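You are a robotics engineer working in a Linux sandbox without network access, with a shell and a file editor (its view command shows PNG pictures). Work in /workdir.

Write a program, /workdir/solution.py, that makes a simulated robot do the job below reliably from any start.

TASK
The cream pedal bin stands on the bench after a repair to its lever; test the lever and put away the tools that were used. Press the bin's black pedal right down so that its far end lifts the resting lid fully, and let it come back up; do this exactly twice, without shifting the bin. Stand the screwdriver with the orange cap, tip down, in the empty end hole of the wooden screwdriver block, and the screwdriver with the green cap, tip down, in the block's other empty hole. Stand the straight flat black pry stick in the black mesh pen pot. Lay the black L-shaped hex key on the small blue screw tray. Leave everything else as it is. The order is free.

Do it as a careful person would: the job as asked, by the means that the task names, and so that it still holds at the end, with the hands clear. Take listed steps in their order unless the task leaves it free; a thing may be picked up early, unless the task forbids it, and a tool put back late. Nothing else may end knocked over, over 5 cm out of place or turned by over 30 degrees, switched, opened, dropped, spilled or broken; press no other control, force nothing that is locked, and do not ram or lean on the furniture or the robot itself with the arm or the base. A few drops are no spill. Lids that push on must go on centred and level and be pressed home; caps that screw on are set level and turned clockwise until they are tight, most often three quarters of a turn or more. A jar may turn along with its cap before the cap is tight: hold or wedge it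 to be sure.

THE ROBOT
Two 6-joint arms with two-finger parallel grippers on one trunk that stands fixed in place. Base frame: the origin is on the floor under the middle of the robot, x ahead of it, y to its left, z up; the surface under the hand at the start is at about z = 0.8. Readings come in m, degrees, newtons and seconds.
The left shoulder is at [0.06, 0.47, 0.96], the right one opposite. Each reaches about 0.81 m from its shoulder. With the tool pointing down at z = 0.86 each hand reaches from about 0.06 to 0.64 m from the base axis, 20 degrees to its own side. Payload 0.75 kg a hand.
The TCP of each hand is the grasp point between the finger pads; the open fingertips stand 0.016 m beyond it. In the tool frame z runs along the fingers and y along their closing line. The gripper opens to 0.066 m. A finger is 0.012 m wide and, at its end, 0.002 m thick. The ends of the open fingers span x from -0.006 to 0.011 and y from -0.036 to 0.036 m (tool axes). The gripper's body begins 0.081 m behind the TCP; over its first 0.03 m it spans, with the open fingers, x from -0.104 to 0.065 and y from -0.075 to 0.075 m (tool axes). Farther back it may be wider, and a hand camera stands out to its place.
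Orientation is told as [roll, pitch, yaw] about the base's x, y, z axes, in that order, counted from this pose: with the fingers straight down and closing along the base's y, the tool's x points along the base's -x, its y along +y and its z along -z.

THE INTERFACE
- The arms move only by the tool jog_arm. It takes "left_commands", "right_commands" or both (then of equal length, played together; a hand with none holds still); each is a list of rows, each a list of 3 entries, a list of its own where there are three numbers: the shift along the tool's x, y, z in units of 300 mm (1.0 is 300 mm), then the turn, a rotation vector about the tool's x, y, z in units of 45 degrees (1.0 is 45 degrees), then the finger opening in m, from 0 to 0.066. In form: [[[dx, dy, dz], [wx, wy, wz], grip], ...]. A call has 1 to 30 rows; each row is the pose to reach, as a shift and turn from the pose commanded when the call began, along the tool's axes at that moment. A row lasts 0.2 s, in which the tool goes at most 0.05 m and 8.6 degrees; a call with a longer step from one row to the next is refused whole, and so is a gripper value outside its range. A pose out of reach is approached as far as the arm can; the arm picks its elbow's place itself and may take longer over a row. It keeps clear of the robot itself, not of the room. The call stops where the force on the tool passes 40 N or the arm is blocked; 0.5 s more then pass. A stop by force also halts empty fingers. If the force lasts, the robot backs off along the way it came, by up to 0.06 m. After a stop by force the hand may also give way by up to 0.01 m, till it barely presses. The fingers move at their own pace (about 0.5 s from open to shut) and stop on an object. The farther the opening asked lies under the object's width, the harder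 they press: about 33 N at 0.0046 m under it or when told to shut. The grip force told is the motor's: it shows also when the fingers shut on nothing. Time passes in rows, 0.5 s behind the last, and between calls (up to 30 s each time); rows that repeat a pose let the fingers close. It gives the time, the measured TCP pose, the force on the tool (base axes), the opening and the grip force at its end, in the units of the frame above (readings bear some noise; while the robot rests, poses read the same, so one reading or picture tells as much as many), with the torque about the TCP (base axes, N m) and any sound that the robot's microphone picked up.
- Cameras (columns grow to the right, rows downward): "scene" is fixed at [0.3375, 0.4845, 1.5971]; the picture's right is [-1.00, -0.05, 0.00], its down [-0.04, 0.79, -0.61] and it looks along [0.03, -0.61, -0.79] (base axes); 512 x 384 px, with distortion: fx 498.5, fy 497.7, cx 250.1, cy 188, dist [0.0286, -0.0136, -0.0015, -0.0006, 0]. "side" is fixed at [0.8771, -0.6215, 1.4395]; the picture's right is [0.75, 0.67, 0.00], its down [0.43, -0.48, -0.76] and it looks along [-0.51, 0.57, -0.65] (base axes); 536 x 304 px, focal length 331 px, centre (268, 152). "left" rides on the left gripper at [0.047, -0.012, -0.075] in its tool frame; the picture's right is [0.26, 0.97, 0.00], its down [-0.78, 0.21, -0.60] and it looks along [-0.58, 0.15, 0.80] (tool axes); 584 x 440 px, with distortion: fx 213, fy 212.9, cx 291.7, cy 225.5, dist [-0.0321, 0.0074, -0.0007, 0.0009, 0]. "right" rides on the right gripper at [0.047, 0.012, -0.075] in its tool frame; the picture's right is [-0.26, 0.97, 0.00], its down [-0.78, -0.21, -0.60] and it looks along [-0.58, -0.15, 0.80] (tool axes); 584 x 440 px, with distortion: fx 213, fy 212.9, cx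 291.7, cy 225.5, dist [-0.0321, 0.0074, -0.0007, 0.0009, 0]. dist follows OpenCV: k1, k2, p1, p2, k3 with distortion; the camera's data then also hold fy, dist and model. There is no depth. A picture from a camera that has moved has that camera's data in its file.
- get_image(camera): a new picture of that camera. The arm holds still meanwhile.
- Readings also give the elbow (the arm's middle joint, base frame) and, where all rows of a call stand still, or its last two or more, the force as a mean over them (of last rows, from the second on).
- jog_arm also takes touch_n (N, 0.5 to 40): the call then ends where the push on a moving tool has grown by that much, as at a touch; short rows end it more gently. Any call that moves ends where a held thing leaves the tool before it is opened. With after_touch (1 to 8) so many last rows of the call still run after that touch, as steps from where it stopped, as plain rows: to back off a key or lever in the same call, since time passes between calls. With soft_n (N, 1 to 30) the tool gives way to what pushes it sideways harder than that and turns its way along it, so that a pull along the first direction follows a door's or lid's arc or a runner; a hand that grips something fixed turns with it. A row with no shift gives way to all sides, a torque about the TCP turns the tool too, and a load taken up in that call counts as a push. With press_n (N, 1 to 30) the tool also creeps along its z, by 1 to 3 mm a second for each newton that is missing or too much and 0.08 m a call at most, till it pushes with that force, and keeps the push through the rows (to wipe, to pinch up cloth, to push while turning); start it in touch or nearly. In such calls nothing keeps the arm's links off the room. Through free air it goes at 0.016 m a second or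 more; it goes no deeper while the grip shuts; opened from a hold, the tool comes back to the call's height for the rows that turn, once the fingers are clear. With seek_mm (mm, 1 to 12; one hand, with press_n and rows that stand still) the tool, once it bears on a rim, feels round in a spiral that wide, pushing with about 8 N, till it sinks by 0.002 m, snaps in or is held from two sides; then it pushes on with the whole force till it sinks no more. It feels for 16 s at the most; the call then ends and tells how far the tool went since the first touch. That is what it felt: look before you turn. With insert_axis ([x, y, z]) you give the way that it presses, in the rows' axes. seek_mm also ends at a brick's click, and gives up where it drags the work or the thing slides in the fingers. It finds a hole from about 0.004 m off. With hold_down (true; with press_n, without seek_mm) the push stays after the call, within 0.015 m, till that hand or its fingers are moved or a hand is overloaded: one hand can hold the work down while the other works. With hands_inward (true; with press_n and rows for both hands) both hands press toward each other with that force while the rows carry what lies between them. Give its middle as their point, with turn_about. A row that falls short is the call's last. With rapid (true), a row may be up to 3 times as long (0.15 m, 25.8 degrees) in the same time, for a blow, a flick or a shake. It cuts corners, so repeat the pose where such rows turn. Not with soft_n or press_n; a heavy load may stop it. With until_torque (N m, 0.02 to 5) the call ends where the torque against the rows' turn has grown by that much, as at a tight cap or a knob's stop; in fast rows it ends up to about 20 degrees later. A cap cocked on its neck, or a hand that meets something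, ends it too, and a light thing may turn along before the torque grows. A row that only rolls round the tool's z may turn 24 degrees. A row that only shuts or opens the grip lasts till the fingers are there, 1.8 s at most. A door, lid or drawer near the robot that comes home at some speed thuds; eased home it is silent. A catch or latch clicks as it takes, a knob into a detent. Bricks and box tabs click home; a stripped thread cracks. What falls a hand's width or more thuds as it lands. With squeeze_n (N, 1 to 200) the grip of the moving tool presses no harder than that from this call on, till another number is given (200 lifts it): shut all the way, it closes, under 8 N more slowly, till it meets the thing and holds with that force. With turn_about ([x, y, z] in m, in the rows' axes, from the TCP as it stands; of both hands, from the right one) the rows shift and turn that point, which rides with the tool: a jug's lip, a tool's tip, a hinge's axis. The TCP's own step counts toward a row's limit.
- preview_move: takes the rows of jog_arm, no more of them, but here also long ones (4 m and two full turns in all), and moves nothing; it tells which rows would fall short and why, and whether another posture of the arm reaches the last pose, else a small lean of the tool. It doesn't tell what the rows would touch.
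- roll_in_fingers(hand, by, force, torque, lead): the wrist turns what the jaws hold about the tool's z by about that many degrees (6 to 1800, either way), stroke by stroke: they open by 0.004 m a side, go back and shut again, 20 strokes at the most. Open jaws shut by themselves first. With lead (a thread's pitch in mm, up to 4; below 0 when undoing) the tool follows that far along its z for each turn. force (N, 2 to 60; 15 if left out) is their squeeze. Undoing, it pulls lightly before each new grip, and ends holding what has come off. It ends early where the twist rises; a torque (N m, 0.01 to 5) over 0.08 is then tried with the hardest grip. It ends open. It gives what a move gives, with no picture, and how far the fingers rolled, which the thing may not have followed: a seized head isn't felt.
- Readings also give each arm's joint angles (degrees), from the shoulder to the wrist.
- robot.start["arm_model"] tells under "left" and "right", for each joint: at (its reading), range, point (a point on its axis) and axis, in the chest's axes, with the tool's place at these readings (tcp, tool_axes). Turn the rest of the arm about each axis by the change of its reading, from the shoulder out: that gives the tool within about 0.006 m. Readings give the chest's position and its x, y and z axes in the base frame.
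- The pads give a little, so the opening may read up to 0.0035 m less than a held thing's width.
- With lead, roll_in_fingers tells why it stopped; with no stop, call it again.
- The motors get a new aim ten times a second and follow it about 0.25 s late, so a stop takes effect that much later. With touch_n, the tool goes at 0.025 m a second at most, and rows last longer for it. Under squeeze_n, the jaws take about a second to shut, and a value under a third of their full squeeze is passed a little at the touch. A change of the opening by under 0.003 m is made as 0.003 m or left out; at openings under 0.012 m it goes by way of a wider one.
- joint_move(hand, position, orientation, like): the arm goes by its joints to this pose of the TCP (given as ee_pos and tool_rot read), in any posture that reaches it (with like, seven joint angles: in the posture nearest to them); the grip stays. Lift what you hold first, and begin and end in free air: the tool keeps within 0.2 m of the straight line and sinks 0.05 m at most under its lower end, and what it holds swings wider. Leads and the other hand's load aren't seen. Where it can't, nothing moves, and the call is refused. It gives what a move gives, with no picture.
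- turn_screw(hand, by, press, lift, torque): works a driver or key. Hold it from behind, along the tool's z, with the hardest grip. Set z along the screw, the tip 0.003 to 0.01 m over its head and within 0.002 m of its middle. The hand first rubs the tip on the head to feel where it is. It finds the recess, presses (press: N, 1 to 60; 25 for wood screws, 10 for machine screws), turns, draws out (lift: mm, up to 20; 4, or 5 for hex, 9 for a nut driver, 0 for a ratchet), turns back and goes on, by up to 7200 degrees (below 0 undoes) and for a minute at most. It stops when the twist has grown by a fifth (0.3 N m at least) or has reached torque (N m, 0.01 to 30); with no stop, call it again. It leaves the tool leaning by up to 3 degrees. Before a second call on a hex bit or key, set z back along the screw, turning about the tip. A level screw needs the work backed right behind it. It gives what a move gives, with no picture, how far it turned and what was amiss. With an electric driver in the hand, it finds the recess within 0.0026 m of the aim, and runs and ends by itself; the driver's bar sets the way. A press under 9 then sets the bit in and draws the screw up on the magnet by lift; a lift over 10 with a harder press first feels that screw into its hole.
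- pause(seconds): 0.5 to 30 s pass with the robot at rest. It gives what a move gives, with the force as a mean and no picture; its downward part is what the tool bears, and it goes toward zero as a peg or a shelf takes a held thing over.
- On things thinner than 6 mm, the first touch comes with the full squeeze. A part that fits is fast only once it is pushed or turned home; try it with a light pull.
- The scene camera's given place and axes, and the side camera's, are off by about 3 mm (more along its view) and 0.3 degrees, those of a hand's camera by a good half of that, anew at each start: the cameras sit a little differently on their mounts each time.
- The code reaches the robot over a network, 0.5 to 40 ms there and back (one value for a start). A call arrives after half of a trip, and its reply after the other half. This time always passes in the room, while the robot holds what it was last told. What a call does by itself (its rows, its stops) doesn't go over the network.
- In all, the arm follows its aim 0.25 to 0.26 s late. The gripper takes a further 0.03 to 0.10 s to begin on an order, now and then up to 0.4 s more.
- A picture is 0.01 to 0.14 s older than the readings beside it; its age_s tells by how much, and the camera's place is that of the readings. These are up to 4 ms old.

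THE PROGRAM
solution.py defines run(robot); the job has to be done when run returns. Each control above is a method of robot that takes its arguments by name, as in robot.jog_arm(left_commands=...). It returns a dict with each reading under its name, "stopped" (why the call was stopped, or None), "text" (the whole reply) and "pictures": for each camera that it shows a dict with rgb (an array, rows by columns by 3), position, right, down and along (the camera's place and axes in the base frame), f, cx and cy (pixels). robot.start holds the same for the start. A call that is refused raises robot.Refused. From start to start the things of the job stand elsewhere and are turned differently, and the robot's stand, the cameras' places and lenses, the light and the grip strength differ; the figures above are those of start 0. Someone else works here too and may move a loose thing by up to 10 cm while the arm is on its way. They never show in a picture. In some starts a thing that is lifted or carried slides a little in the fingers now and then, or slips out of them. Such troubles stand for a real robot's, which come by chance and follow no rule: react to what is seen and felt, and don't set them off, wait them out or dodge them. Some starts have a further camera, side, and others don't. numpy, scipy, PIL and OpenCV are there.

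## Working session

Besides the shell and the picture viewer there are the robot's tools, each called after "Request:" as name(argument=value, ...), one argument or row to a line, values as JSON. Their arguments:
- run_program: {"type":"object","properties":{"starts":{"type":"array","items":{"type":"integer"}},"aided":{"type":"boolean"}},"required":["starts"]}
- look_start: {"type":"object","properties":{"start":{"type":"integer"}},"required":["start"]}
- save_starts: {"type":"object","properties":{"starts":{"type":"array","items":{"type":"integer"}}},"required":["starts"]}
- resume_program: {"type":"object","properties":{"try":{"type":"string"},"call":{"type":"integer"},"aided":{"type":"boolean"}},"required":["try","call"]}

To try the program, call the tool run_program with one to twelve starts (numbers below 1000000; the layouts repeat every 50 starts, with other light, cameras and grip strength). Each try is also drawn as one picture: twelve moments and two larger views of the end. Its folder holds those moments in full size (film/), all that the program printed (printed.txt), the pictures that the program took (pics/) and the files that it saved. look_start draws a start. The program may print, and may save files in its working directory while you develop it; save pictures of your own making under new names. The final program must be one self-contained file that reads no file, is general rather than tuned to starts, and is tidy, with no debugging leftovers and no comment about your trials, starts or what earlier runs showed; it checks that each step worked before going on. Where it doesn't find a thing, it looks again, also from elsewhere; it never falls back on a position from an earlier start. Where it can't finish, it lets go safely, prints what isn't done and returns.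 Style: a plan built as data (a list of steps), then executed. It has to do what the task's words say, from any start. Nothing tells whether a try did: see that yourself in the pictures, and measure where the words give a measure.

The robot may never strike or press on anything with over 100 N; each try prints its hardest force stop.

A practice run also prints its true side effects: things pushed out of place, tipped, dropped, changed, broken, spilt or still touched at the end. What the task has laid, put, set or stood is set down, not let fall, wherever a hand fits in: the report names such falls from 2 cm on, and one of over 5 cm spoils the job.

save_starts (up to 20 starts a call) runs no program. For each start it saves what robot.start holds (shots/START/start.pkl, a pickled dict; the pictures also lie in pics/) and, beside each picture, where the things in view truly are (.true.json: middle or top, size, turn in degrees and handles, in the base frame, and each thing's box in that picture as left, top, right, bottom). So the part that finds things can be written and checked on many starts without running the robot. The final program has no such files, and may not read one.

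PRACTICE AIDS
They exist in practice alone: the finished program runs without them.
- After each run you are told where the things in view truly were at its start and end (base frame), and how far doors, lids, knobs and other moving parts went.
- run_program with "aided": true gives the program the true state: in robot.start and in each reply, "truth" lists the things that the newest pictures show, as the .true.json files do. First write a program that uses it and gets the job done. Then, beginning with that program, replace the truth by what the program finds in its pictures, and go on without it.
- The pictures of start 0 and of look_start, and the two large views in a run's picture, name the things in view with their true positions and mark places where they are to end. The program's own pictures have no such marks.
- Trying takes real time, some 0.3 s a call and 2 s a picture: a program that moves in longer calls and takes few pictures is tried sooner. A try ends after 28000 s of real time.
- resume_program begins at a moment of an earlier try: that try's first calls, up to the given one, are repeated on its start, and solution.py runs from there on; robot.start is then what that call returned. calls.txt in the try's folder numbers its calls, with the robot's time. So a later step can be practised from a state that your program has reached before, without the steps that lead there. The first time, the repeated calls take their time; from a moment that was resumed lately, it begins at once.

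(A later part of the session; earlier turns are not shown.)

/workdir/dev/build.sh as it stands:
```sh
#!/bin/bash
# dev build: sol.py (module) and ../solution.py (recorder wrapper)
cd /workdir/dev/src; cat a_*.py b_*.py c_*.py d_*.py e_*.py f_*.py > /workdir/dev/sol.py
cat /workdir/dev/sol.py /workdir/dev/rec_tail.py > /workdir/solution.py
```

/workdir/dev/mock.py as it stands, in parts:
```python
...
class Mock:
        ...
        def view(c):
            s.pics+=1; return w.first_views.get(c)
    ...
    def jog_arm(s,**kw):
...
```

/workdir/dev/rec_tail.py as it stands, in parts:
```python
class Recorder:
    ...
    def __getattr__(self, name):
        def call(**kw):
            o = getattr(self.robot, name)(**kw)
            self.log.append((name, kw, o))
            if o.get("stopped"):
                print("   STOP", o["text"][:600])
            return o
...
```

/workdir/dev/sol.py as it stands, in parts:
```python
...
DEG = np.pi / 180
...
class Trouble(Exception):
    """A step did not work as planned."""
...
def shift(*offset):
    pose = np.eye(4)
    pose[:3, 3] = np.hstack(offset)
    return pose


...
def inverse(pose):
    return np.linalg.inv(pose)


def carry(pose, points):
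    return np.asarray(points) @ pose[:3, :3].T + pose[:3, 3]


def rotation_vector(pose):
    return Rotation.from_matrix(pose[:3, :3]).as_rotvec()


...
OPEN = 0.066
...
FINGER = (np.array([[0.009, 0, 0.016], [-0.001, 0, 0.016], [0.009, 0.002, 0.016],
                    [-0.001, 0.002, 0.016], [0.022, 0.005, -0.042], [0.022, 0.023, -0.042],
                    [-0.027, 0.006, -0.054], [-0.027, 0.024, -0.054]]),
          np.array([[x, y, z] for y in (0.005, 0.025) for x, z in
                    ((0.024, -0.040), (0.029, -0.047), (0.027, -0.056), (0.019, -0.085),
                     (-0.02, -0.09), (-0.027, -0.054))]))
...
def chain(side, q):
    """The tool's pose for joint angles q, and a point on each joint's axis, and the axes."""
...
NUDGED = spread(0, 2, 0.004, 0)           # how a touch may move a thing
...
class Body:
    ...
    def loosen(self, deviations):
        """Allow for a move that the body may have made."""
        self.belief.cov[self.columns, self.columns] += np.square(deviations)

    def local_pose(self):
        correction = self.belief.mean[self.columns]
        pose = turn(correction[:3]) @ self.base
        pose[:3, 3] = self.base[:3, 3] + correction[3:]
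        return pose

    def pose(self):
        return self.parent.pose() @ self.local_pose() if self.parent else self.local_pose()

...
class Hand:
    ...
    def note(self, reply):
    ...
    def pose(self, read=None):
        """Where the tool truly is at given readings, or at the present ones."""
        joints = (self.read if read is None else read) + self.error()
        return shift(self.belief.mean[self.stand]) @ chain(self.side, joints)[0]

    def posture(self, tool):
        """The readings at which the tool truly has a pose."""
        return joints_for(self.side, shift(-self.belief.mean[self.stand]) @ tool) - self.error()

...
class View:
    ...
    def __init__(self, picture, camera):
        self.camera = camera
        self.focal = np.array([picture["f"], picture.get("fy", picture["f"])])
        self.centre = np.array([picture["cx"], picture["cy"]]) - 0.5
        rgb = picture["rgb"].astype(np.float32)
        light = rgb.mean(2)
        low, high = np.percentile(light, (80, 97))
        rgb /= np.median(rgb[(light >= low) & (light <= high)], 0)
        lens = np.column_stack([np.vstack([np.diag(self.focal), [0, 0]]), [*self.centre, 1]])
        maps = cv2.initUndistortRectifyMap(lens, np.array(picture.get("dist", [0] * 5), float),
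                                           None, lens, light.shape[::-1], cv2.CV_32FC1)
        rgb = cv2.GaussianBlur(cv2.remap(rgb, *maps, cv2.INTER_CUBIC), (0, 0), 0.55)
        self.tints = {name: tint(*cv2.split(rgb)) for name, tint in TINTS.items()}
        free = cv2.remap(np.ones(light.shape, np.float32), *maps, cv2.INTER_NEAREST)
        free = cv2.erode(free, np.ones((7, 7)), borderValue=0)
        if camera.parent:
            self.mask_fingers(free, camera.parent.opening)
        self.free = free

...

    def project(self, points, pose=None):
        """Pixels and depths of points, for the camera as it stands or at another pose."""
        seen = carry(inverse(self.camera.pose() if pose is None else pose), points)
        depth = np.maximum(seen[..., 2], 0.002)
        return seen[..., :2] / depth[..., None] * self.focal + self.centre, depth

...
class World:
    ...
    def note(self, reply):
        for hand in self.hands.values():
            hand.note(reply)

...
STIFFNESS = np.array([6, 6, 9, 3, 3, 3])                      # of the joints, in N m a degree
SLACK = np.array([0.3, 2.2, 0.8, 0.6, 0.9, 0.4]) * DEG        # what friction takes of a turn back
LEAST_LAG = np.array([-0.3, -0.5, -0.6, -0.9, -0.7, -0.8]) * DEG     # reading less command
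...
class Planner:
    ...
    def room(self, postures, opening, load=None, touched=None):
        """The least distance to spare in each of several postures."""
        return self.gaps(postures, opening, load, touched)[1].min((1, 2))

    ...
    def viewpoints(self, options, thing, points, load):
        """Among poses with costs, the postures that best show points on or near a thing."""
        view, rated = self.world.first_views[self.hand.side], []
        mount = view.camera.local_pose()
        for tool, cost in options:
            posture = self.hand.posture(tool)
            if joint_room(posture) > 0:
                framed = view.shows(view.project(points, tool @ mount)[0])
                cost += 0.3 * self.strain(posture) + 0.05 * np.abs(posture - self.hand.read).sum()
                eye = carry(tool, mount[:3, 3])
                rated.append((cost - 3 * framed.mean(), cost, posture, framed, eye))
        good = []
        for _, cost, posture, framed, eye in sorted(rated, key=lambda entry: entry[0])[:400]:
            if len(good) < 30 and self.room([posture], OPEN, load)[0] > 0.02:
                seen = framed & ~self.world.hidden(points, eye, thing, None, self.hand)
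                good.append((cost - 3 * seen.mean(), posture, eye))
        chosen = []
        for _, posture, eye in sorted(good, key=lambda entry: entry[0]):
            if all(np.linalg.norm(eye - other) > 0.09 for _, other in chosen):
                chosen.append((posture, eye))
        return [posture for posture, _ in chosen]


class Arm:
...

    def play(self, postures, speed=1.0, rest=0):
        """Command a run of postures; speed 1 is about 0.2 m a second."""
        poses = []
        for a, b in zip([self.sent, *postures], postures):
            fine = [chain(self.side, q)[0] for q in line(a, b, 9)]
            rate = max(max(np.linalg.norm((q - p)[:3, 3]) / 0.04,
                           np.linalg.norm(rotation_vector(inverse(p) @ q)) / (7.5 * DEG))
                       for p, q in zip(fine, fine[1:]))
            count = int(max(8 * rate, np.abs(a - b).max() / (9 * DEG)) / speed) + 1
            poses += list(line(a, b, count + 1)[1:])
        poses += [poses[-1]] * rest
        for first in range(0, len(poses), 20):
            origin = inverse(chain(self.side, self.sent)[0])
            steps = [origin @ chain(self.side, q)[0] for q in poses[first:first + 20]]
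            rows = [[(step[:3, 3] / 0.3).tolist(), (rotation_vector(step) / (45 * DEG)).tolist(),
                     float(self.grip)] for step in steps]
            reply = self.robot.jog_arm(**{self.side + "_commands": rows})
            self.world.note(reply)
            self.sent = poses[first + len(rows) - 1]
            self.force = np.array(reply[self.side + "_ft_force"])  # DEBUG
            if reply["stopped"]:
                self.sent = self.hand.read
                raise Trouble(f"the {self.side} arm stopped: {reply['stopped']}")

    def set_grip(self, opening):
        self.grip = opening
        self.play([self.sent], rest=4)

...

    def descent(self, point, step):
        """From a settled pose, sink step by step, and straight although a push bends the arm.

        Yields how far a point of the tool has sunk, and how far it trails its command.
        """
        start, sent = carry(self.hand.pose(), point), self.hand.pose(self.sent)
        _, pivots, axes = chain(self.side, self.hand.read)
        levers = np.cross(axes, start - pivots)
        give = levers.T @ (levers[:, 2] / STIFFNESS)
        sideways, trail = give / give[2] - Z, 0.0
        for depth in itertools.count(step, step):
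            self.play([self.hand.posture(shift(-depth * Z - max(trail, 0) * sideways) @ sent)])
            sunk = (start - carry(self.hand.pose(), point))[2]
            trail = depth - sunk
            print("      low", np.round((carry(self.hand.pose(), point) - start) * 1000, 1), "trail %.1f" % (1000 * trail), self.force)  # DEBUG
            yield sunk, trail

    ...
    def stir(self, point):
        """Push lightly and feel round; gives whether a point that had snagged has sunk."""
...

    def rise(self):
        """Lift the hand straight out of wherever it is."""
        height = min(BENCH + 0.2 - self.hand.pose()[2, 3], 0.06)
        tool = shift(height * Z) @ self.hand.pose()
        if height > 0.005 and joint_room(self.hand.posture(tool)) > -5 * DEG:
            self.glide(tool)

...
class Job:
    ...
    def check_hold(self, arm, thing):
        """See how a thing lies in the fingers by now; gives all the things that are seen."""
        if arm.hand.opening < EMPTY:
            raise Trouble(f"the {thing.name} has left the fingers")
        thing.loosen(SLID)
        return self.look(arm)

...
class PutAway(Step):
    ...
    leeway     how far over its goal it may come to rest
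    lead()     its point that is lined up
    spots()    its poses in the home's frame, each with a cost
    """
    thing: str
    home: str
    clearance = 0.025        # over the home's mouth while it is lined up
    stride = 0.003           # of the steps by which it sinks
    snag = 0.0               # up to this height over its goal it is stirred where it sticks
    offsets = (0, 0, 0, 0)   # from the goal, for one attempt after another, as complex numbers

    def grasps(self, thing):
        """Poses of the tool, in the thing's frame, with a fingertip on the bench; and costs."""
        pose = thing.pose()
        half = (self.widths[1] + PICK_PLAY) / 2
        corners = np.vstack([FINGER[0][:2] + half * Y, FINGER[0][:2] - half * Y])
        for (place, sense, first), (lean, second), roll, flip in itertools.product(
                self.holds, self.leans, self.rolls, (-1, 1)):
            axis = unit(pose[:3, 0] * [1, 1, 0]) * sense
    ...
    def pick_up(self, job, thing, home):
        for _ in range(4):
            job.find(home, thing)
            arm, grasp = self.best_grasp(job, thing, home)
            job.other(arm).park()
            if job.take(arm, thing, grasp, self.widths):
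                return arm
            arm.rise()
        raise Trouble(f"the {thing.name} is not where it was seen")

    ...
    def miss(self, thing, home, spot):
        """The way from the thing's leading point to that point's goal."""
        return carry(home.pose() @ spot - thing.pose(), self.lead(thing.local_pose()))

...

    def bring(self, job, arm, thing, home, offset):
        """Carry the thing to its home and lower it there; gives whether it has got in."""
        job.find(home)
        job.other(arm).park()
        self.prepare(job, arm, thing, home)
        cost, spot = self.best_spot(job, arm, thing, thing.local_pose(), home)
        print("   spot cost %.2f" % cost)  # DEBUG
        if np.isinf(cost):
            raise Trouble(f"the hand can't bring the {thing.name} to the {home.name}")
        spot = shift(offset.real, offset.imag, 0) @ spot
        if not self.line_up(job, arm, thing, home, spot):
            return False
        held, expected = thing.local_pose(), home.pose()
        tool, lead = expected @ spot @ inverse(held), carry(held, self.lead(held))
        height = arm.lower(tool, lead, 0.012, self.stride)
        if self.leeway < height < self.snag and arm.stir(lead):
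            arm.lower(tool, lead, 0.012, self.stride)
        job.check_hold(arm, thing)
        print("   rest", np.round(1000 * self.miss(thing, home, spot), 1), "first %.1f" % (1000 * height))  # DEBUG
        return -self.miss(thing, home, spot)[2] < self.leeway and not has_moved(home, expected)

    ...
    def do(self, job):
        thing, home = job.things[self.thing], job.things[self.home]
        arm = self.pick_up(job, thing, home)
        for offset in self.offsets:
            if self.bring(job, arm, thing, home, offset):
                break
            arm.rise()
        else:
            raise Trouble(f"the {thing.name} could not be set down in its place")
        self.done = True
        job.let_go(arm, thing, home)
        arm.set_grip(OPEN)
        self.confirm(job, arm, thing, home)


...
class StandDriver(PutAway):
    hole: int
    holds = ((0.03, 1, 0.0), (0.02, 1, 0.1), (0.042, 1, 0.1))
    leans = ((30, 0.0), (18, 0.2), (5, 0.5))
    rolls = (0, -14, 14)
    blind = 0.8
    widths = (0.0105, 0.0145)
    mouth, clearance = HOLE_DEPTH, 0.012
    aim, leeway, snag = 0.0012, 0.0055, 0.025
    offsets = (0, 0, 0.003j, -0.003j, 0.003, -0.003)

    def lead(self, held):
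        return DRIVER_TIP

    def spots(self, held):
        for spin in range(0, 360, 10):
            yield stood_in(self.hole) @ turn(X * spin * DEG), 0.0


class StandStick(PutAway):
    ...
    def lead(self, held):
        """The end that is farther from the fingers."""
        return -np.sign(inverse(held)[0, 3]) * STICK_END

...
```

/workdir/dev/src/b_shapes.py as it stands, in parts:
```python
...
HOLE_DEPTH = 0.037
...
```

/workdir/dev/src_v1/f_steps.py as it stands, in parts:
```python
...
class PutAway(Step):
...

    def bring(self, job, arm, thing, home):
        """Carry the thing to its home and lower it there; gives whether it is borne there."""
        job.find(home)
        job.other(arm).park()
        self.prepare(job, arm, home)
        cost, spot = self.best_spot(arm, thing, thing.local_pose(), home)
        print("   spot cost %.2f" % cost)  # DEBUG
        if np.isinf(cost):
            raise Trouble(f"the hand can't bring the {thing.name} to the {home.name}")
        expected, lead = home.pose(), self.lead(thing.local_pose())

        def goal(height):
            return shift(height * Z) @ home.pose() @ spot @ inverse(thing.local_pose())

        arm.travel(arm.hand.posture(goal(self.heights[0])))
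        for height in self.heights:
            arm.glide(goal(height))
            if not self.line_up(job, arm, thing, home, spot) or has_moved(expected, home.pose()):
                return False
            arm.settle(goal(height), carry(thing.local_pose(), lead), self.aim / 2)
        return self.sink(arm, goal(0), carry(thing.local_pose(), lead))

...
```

View /workdir/dev/s0.png

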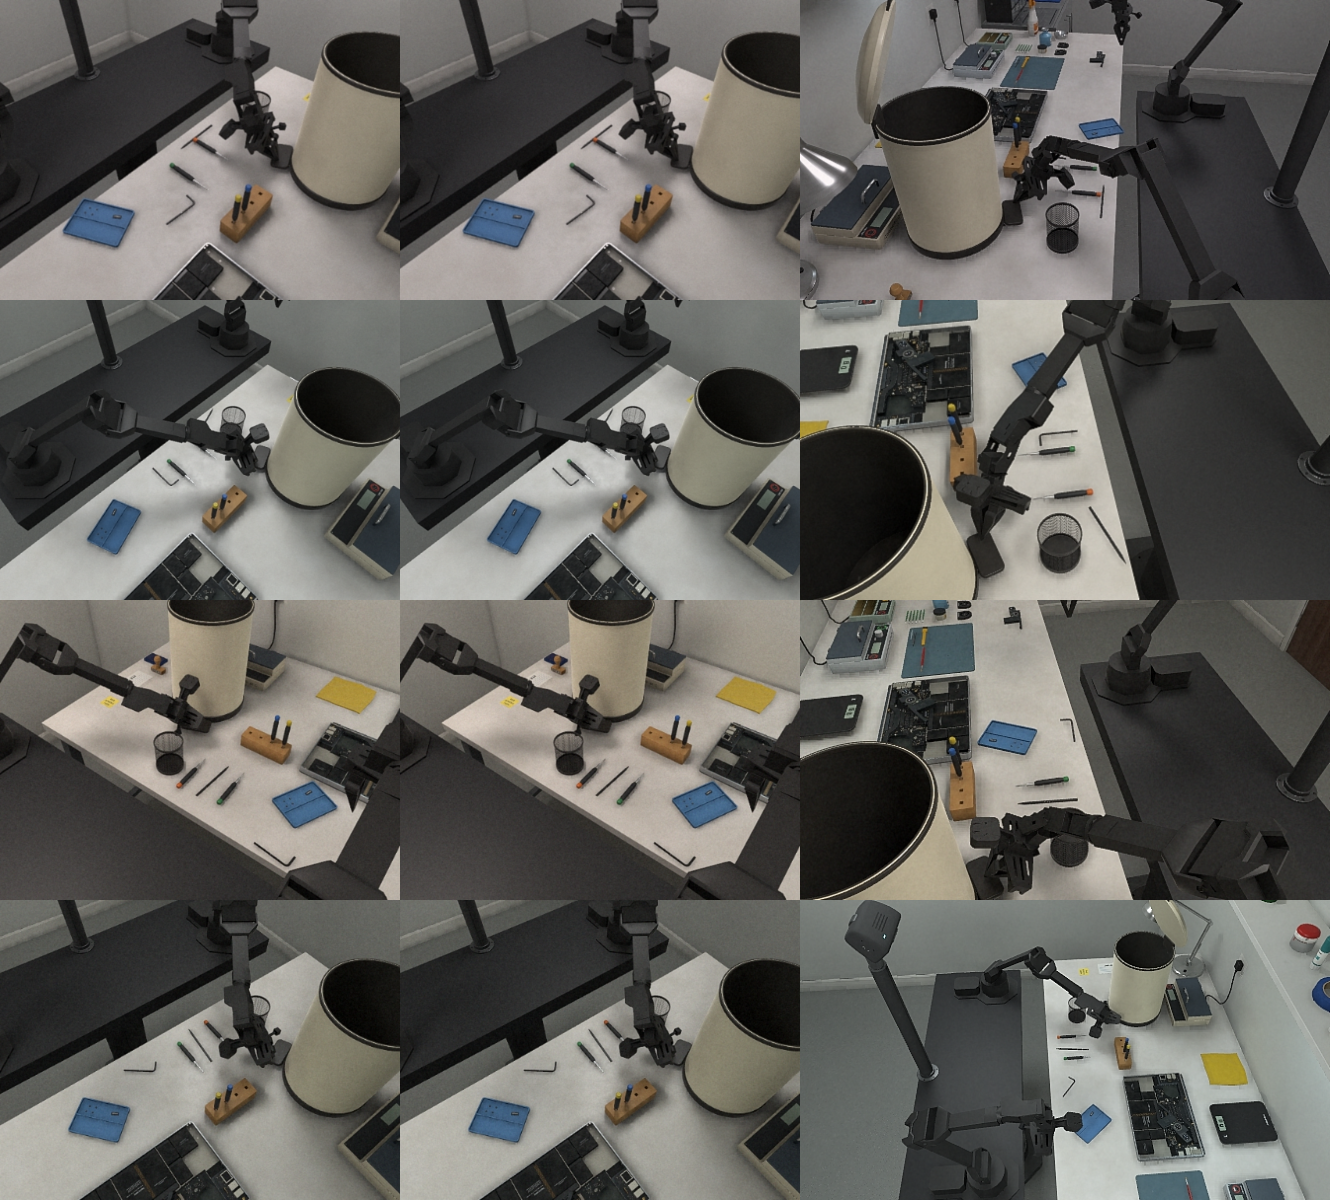

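```bash
cd /workdir; grep -v -E "      (low|settle|stir)" runs/011_start106/printed.txt | sed -n '/== stand the green/,/grip/p' | cut -c1-200; cd dev; cat replay.py; export OMP_NUM_THREADS=1 OPENBLAS_NUM_THREADS=1; time python replay.py 011_start115 421 424 426 429 434 467 | tail -3
```

```text
== stand the green screwdriver in the inner hole
   grasp cost 0.30 right [ 0.5  -0.   -0.87] [-0.87 -0.   -0.5 ] [0.028 0.    0.012]
   [152] right scre 0.2/1.0/1 bloc 0.8/1.0/0 blue 1.0/1.0/0 yell 1.0/1.0/0 oran 0.2/1.0/1 gree 0.9/1.0/0 ?pen -0.84
   [154] right scre 0.1/1.0/0 bloc 1.0/0.9/0 blue 1.0/1.0/1 yell 1.0/1.0/0 oran 0.1/1.0/1 gree 0.9/0.0/0!! gree 0.9/0.0/0!! ?gree-0.00 ?pen -0.84
   [157] right scre 1.0/1.0/0 bloc 0.6/1.0/2 blue 0.9/1.0/0 yell 0.9/1.0/0 oran 0.9/1.0/1 gree 0.9/0.0/0!! gree 0.9/0.0/0!! pen  0.2/0.9/0 pry  0.8/1.0/0 hex  1.0/1.0/4 ?gree+1.00 ?pen +0.84
   grasp cost 2.09 right [ 0.31  0.   -0.95] [-0.95  0.   -0.31] [ 0.043 -0.     0.011]
   [159] right scre 0.3/0.9/0 bloc 1.0/1.0/1 blue 1.0/1.0/1 yell 1.0/1.0/0 oran 0.6/1.0/3 gree 0.9/1.0/0 pry  0.8/1.0/0 hex  0.4/1.0/0 ?pen -0.84
   [161] right bloc 1.0/0.9/0 blue 0.8/1.0/0 yell 0.8/1.0/0 oran 0.4/1.0/1 gree 0.8/1.0/1 pry  0.7/1.0/0 ?pen -0.84
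   grip 0.0126 height -0.4
from dbg import *; import io,contextlib
class Replay:
    class Refused(Exception): pass
    def __init__(s,L): s.L=L; s.k=0; s.start=L[0][2]
    def __getattr__(s,name):
        def call(**kw):
            s.k+=1
            if s.k>=len(s.L) or s.k>s.last: raise KeyboardInterrupt
            n,kw0,o=s.L[s.k]
            if n!=name: print('DIVERGED',s.k,n,name); raise KeyboardInterrupt
            return o
        return call
def replay(run,want,sc=1,last=None):
    ns={}; exec(open(f'/workdir/runs/{run}/solution.py').read(),ns)
    L=pickle.load(open(f'/workdir/runs/{run}/log.pkl','rb')); r=Replay(L); r.last=last or max(want); rec=ns['Recorder'](r); ims={}
    def on(w,v,k):
        if k in want: ims[k]=draw(w,v,sc); cv2.putText(ims[k],str(k),(5,20),0,0.7,(0,0,255),2)
    rec.on_view=on
    try:
        with contextlib.redirect_stdout(io.StringIO()): ns['real_run'](rec)
    except KeyboardInterrupt: pass
    return [ims[k] for k in want if k in ims],rec
if __name__=='__main__':
    want=[int(a) for a in sys.argv[2:]]; sc=int(os.environ.get('SC',1)); ims,_=replay(sys.argv[1],want,sc); sheet(ims,min(len(ims),3 if sc==1 else 2))
real	0m32.186s
user	0m31.656s
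sys	0m1.348s
```

View /workdir/dev/s0.png

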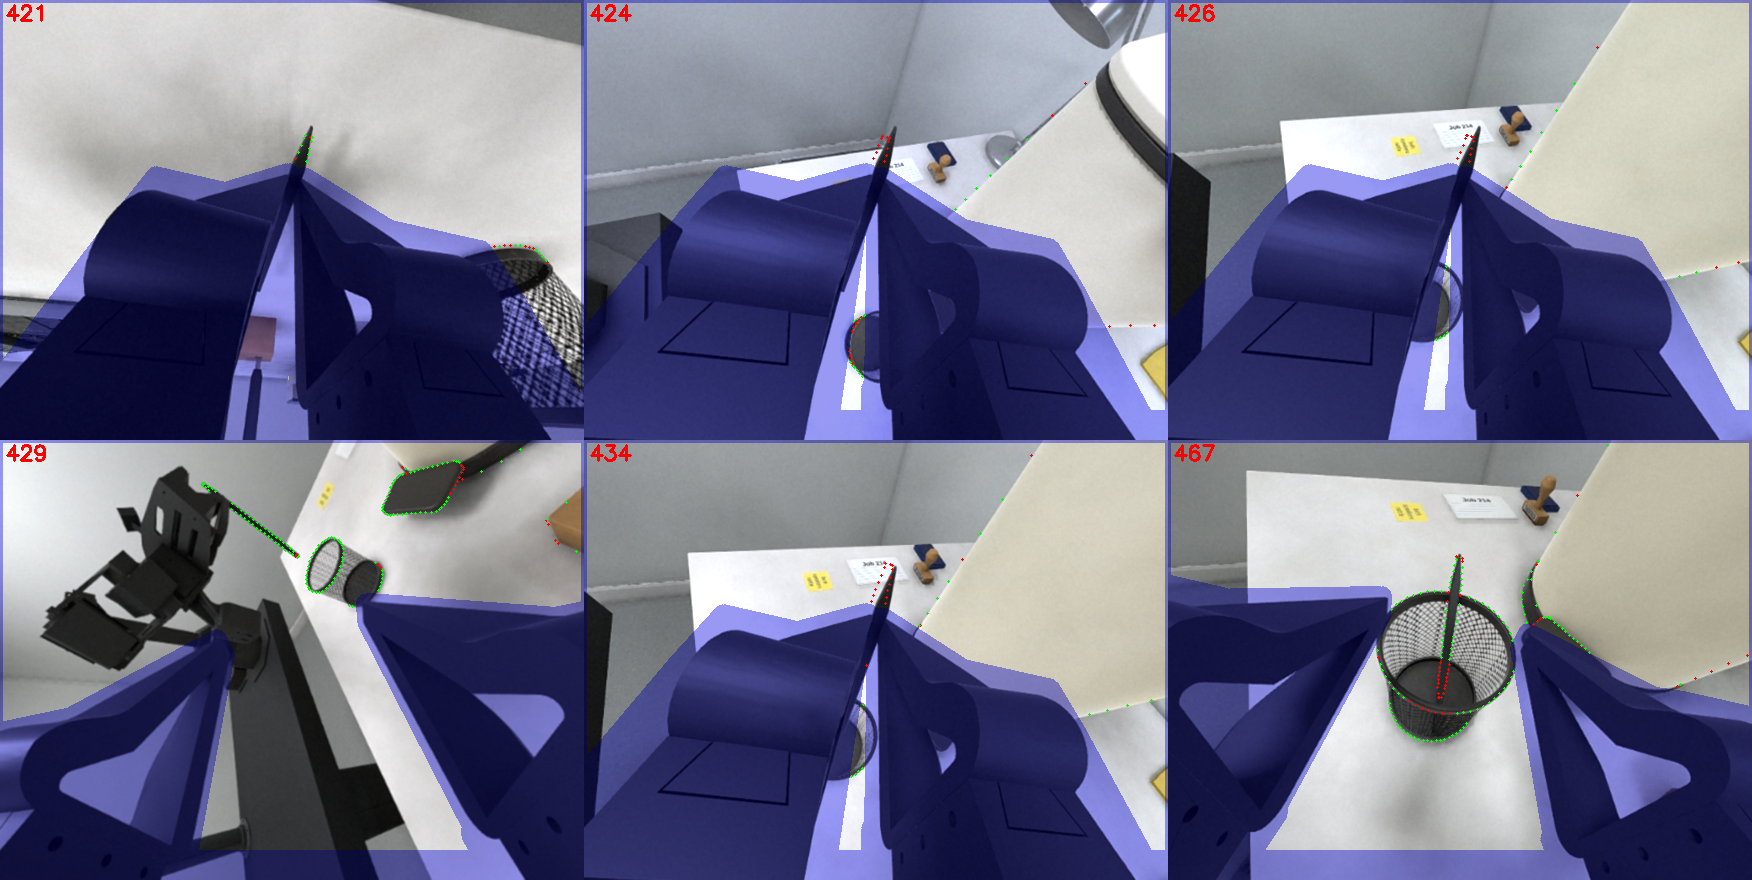

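```bash
cd /workdir/dev; cat > edit.py <<'EOF'
def sub(path, old, new):
    s=open(path).read(); assert s.count(old)==1,(path,old,s.count(old)); open(path,'w').write(s.replace(old,new))
def span(path, a, b, new):
    s=open(path).read(); i=s.index(a); j=s.index(b,i); open(path,'w').write(s[:i]+new+s[j:])
A,B,C,D,E,F=('/workdir/dev/src/'+n+'.py' for n in 'a_geometry b_shapes c_world d_motion e_job f_steps'.split())
EOF
python - <<'EOF'
from edit import *
span(C,'        free = cv2.remap(np.ones(light.shape','    def project(','''        filled = cv2.remap(np.ones(light.shape, np.float32), *maps, cv2.INTER_NEAREST)
        self.frame = cv2.erode(filled, np.ones((7, 7)), borderValue=0)
        self.free = self.frame
        if camera.parent:
            self.mask_fingers(camera.parent.opening)

    def mask_fingers(self, opening):
        self.free = self.frame.copy()
        for piece, mirror in itertools.product(FINGER, (1, -1)):
            corners = carry(self.camera.parent.pose(), (piece + opening / 2 * Y) * [1, mirror, 1])
            hull = cv2.convexHull(self.project(corners)[0].astype(np.int32))
            cv2.fillConvexPoly(self.free, hull, 0)
            cv2.polylines(self.free, [hull], True, 0, 13)
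        self.free[-30:] = 0

''')
sub(D,'''        mount = view.camera.local_pose()
        for tool, cost in options:
''','''        mount, opening = view.camera.local_pose(), self.hand.opening if load else OPEN
        view.mask_fingers(opening)
        for tool, cost in options:
''')
sub(D,"self.room([posture], OPEN, load)[0] > 0.02","self.room([posture], opening, load)[0] > 0.02")
span(D,'    def descent(self','    def rise(','''    def give(self, point):
        """How far a point that rides with the tool yields to one newton from below."""
        _, pivots, axes = chain(self.side, self.hand.read)
        levers = np.cross(axes, carry(self.hand.pose(), point) - pivots)
        return levers.T @ (levers[:, 2] / STIFFNESS) * DEG

    def descent(self, point, step):
        """From a settled pose, sink step by step, and straight although a push bends the arm.

        Yields how far a point of the tool has sunk, and how far it trails its command.
        """
        start, sent = carry(self.hand.pose(), point), self.hand.pose(self.sent)
        give, trail = self.give(point), 0.0
        sideways = give / give[2] - Z
        for depth in itertools.count(step, step):
            self.play([self.hand.posture(shift(-depth * Z - max(trail, 0) * sideways) @ sent)])
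            sunk = (start - carry(self.hand.pose(), point))[2]
            trail = depth - sunk
            print("      low", np.round((carry(self.hand.pose(), point) - start) * 1000, 1), "trail %.1f" % (1000 * trail), self.force)  # DEBUG
            yield sunk, trail

    def lower(self, tool, point, beyond, stride=0.003):
        """Sink until something bears the hand, or to a little beyond a pose; then stop pushing.

        Gives the height of a point of the tool over its place in that pose.
        """
        height, depths = (carry(self.hand.pose(), point) - carry(tool, point))[2], []
        step = min(stride, STEP_FORCE * self.give(point)[2])
        for sunk, trail in self.descent(point, step):
            depths.append(sunk)
            if len(depths) > 2 and sunk - depths[-3] < 2 * step / 3 or trail > 5 * step:
                eased = shift((trail - step / 3) * Z) @ self.hand.pose(self.sent)
                self.play([self.hand.posture(eased)])
                return height - sunk
            if sunk > height + beyond:
                return height - sunk

    def seek(self):
        """Push down and feel round, until a held thing that bears on a rim sinks in."""
        down = -chain(self.side, self.sent)[0][2, :3]
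        self.jog([np.eye(4)] * 3, press_n=4, seek_mm=5, insert_axis=down.tolist())

''')
span(D,'        for first in range(0, len(poses), 20):','    def set_grip','''        for first in range(0, len(poses), 20):
            origin, batch = inverse(chain(self.side, self.sent)[0]), poses[first:first + 20]
            stopped = self.jog([origin @ chain(self.side, q)[0] for q in batch])
            if stopped:
                raise Trouble(f"the {self.side} arm {stopped}")
            self.sent = batch[-1]

''')
sub(D,'''    def play(self, postures''','''    def jog(self, steps, **options):
        """Send poses in the frame of the last command; gives why the arm stopped, if it did."""
        rows = [[(step[:3, 3] / 0.3).tolist(), (rotation_vector(step) / (45 * DEG)).tolist(),
                 float(self.grip)] for step in steps]
        reply = self.robot.jog_arm(**{self.side + "_commands": rows}, **options)
        self.world.note(reply)
        self.force = np.array(reply[self.side + "_ft_force"])  # DEBUG
        if reply["stopped"]:
            self.sent = self.hand.read
        return reply["stopped"]

    def play(self, postures''')
sub(D,'''SLACK = np''','''STEP_FORCE = 6                                                # most that a step adds to a push, N
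SLACK = np''')
sub(F,'''        tool, lead = expected @ spot @ inverse(held), carry(held, self.lead(held))
        height = arm.lower(tool, lead, 0.012, self.stride)
        if self.leeway < height < self.snag and arm.stir(lead):
            arm.lower(tool, lead, 0.012, self.stride)
        job.check_hold(arm, thing)
''','''        lead = carry(held, self.lead(held))
        height = arm.lower(expected @ spot @ inverse(held), lead, 0.012, self.stride)
        for _ in range(2):
            if self.leeway < -self.miss(thing, home, spot)[2] < self.snag:
                arm.seek()
                home.loosen(NUDGED)
        job.check_hold(arm, thing)
''')
sub(F,"height = arm.lower(expected @ spot @ inverse(held), lead, 0.012, self.stride)\n","arm.lower(expected @ spot @ inverse(held), lead, 0.012, self.stride)\n        height = -self.miss(thing, home, spot)[2]  # DEBUG\n")
sub(F,"    snag = 0.0               # up to this height over its goal it is stirred where it sticks\n    offsets = (0, 0, 0, 0)   # from the goal, for one attempt after another, as complex numbers\n","    snag = 0.0               # if it sticks lower than this over its goal, the hand feels round\n")
sub(F,"    offsets = (0, 0, 0.003j, -0.003j, 0.003, -0.003)\n","")
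sub(F,"0.0012, 0.0055, 0.025","0.0012, 0.0055, HOLE_DEPTH + 0.005")
sub(F,"def bring(self, job, arm, thing, home, offset):","def bring(self, job, arm, thing, home):")
sub(F,"        spot = shift(offset.real, offset.imag, 0) @ spot\n","")
sub(F,'''        for offset in self.offsets:
            if self.bring(job, arm, thing, home, offset):''','''        for _ in range(4):
            if self.bring(job, arm, thing, home):''')
EOF
sed -i 's/            print("   STOP", o\["text"\]\[:600\])/            print("   STOP", o["stopped"][:150])/' rec_tail.py; bash build.sh; W=70 python mock.py 15 | cut -c1-300
```

```text
15 8s 111 901 55 press cost 1.80 left [ 0.4  0.3 -0.9] [0.7 0.6 0.5] [-0. -0.  0.]|press cost 1.80 left [ 0.4  0.3 -0.9] [0.7 0.6 0.5] [-0. -0.  0.]|grasp cost 0.00 right [ 0.  0. -1.] [-1.  0.  0.] [0. 0. 0.]|spot cost 0.00|grasp cost 0.23 left [ 0.5  0.  -0.9] [-0.9  0.  -0.5] [0. 0. 0.]|spot cost
```

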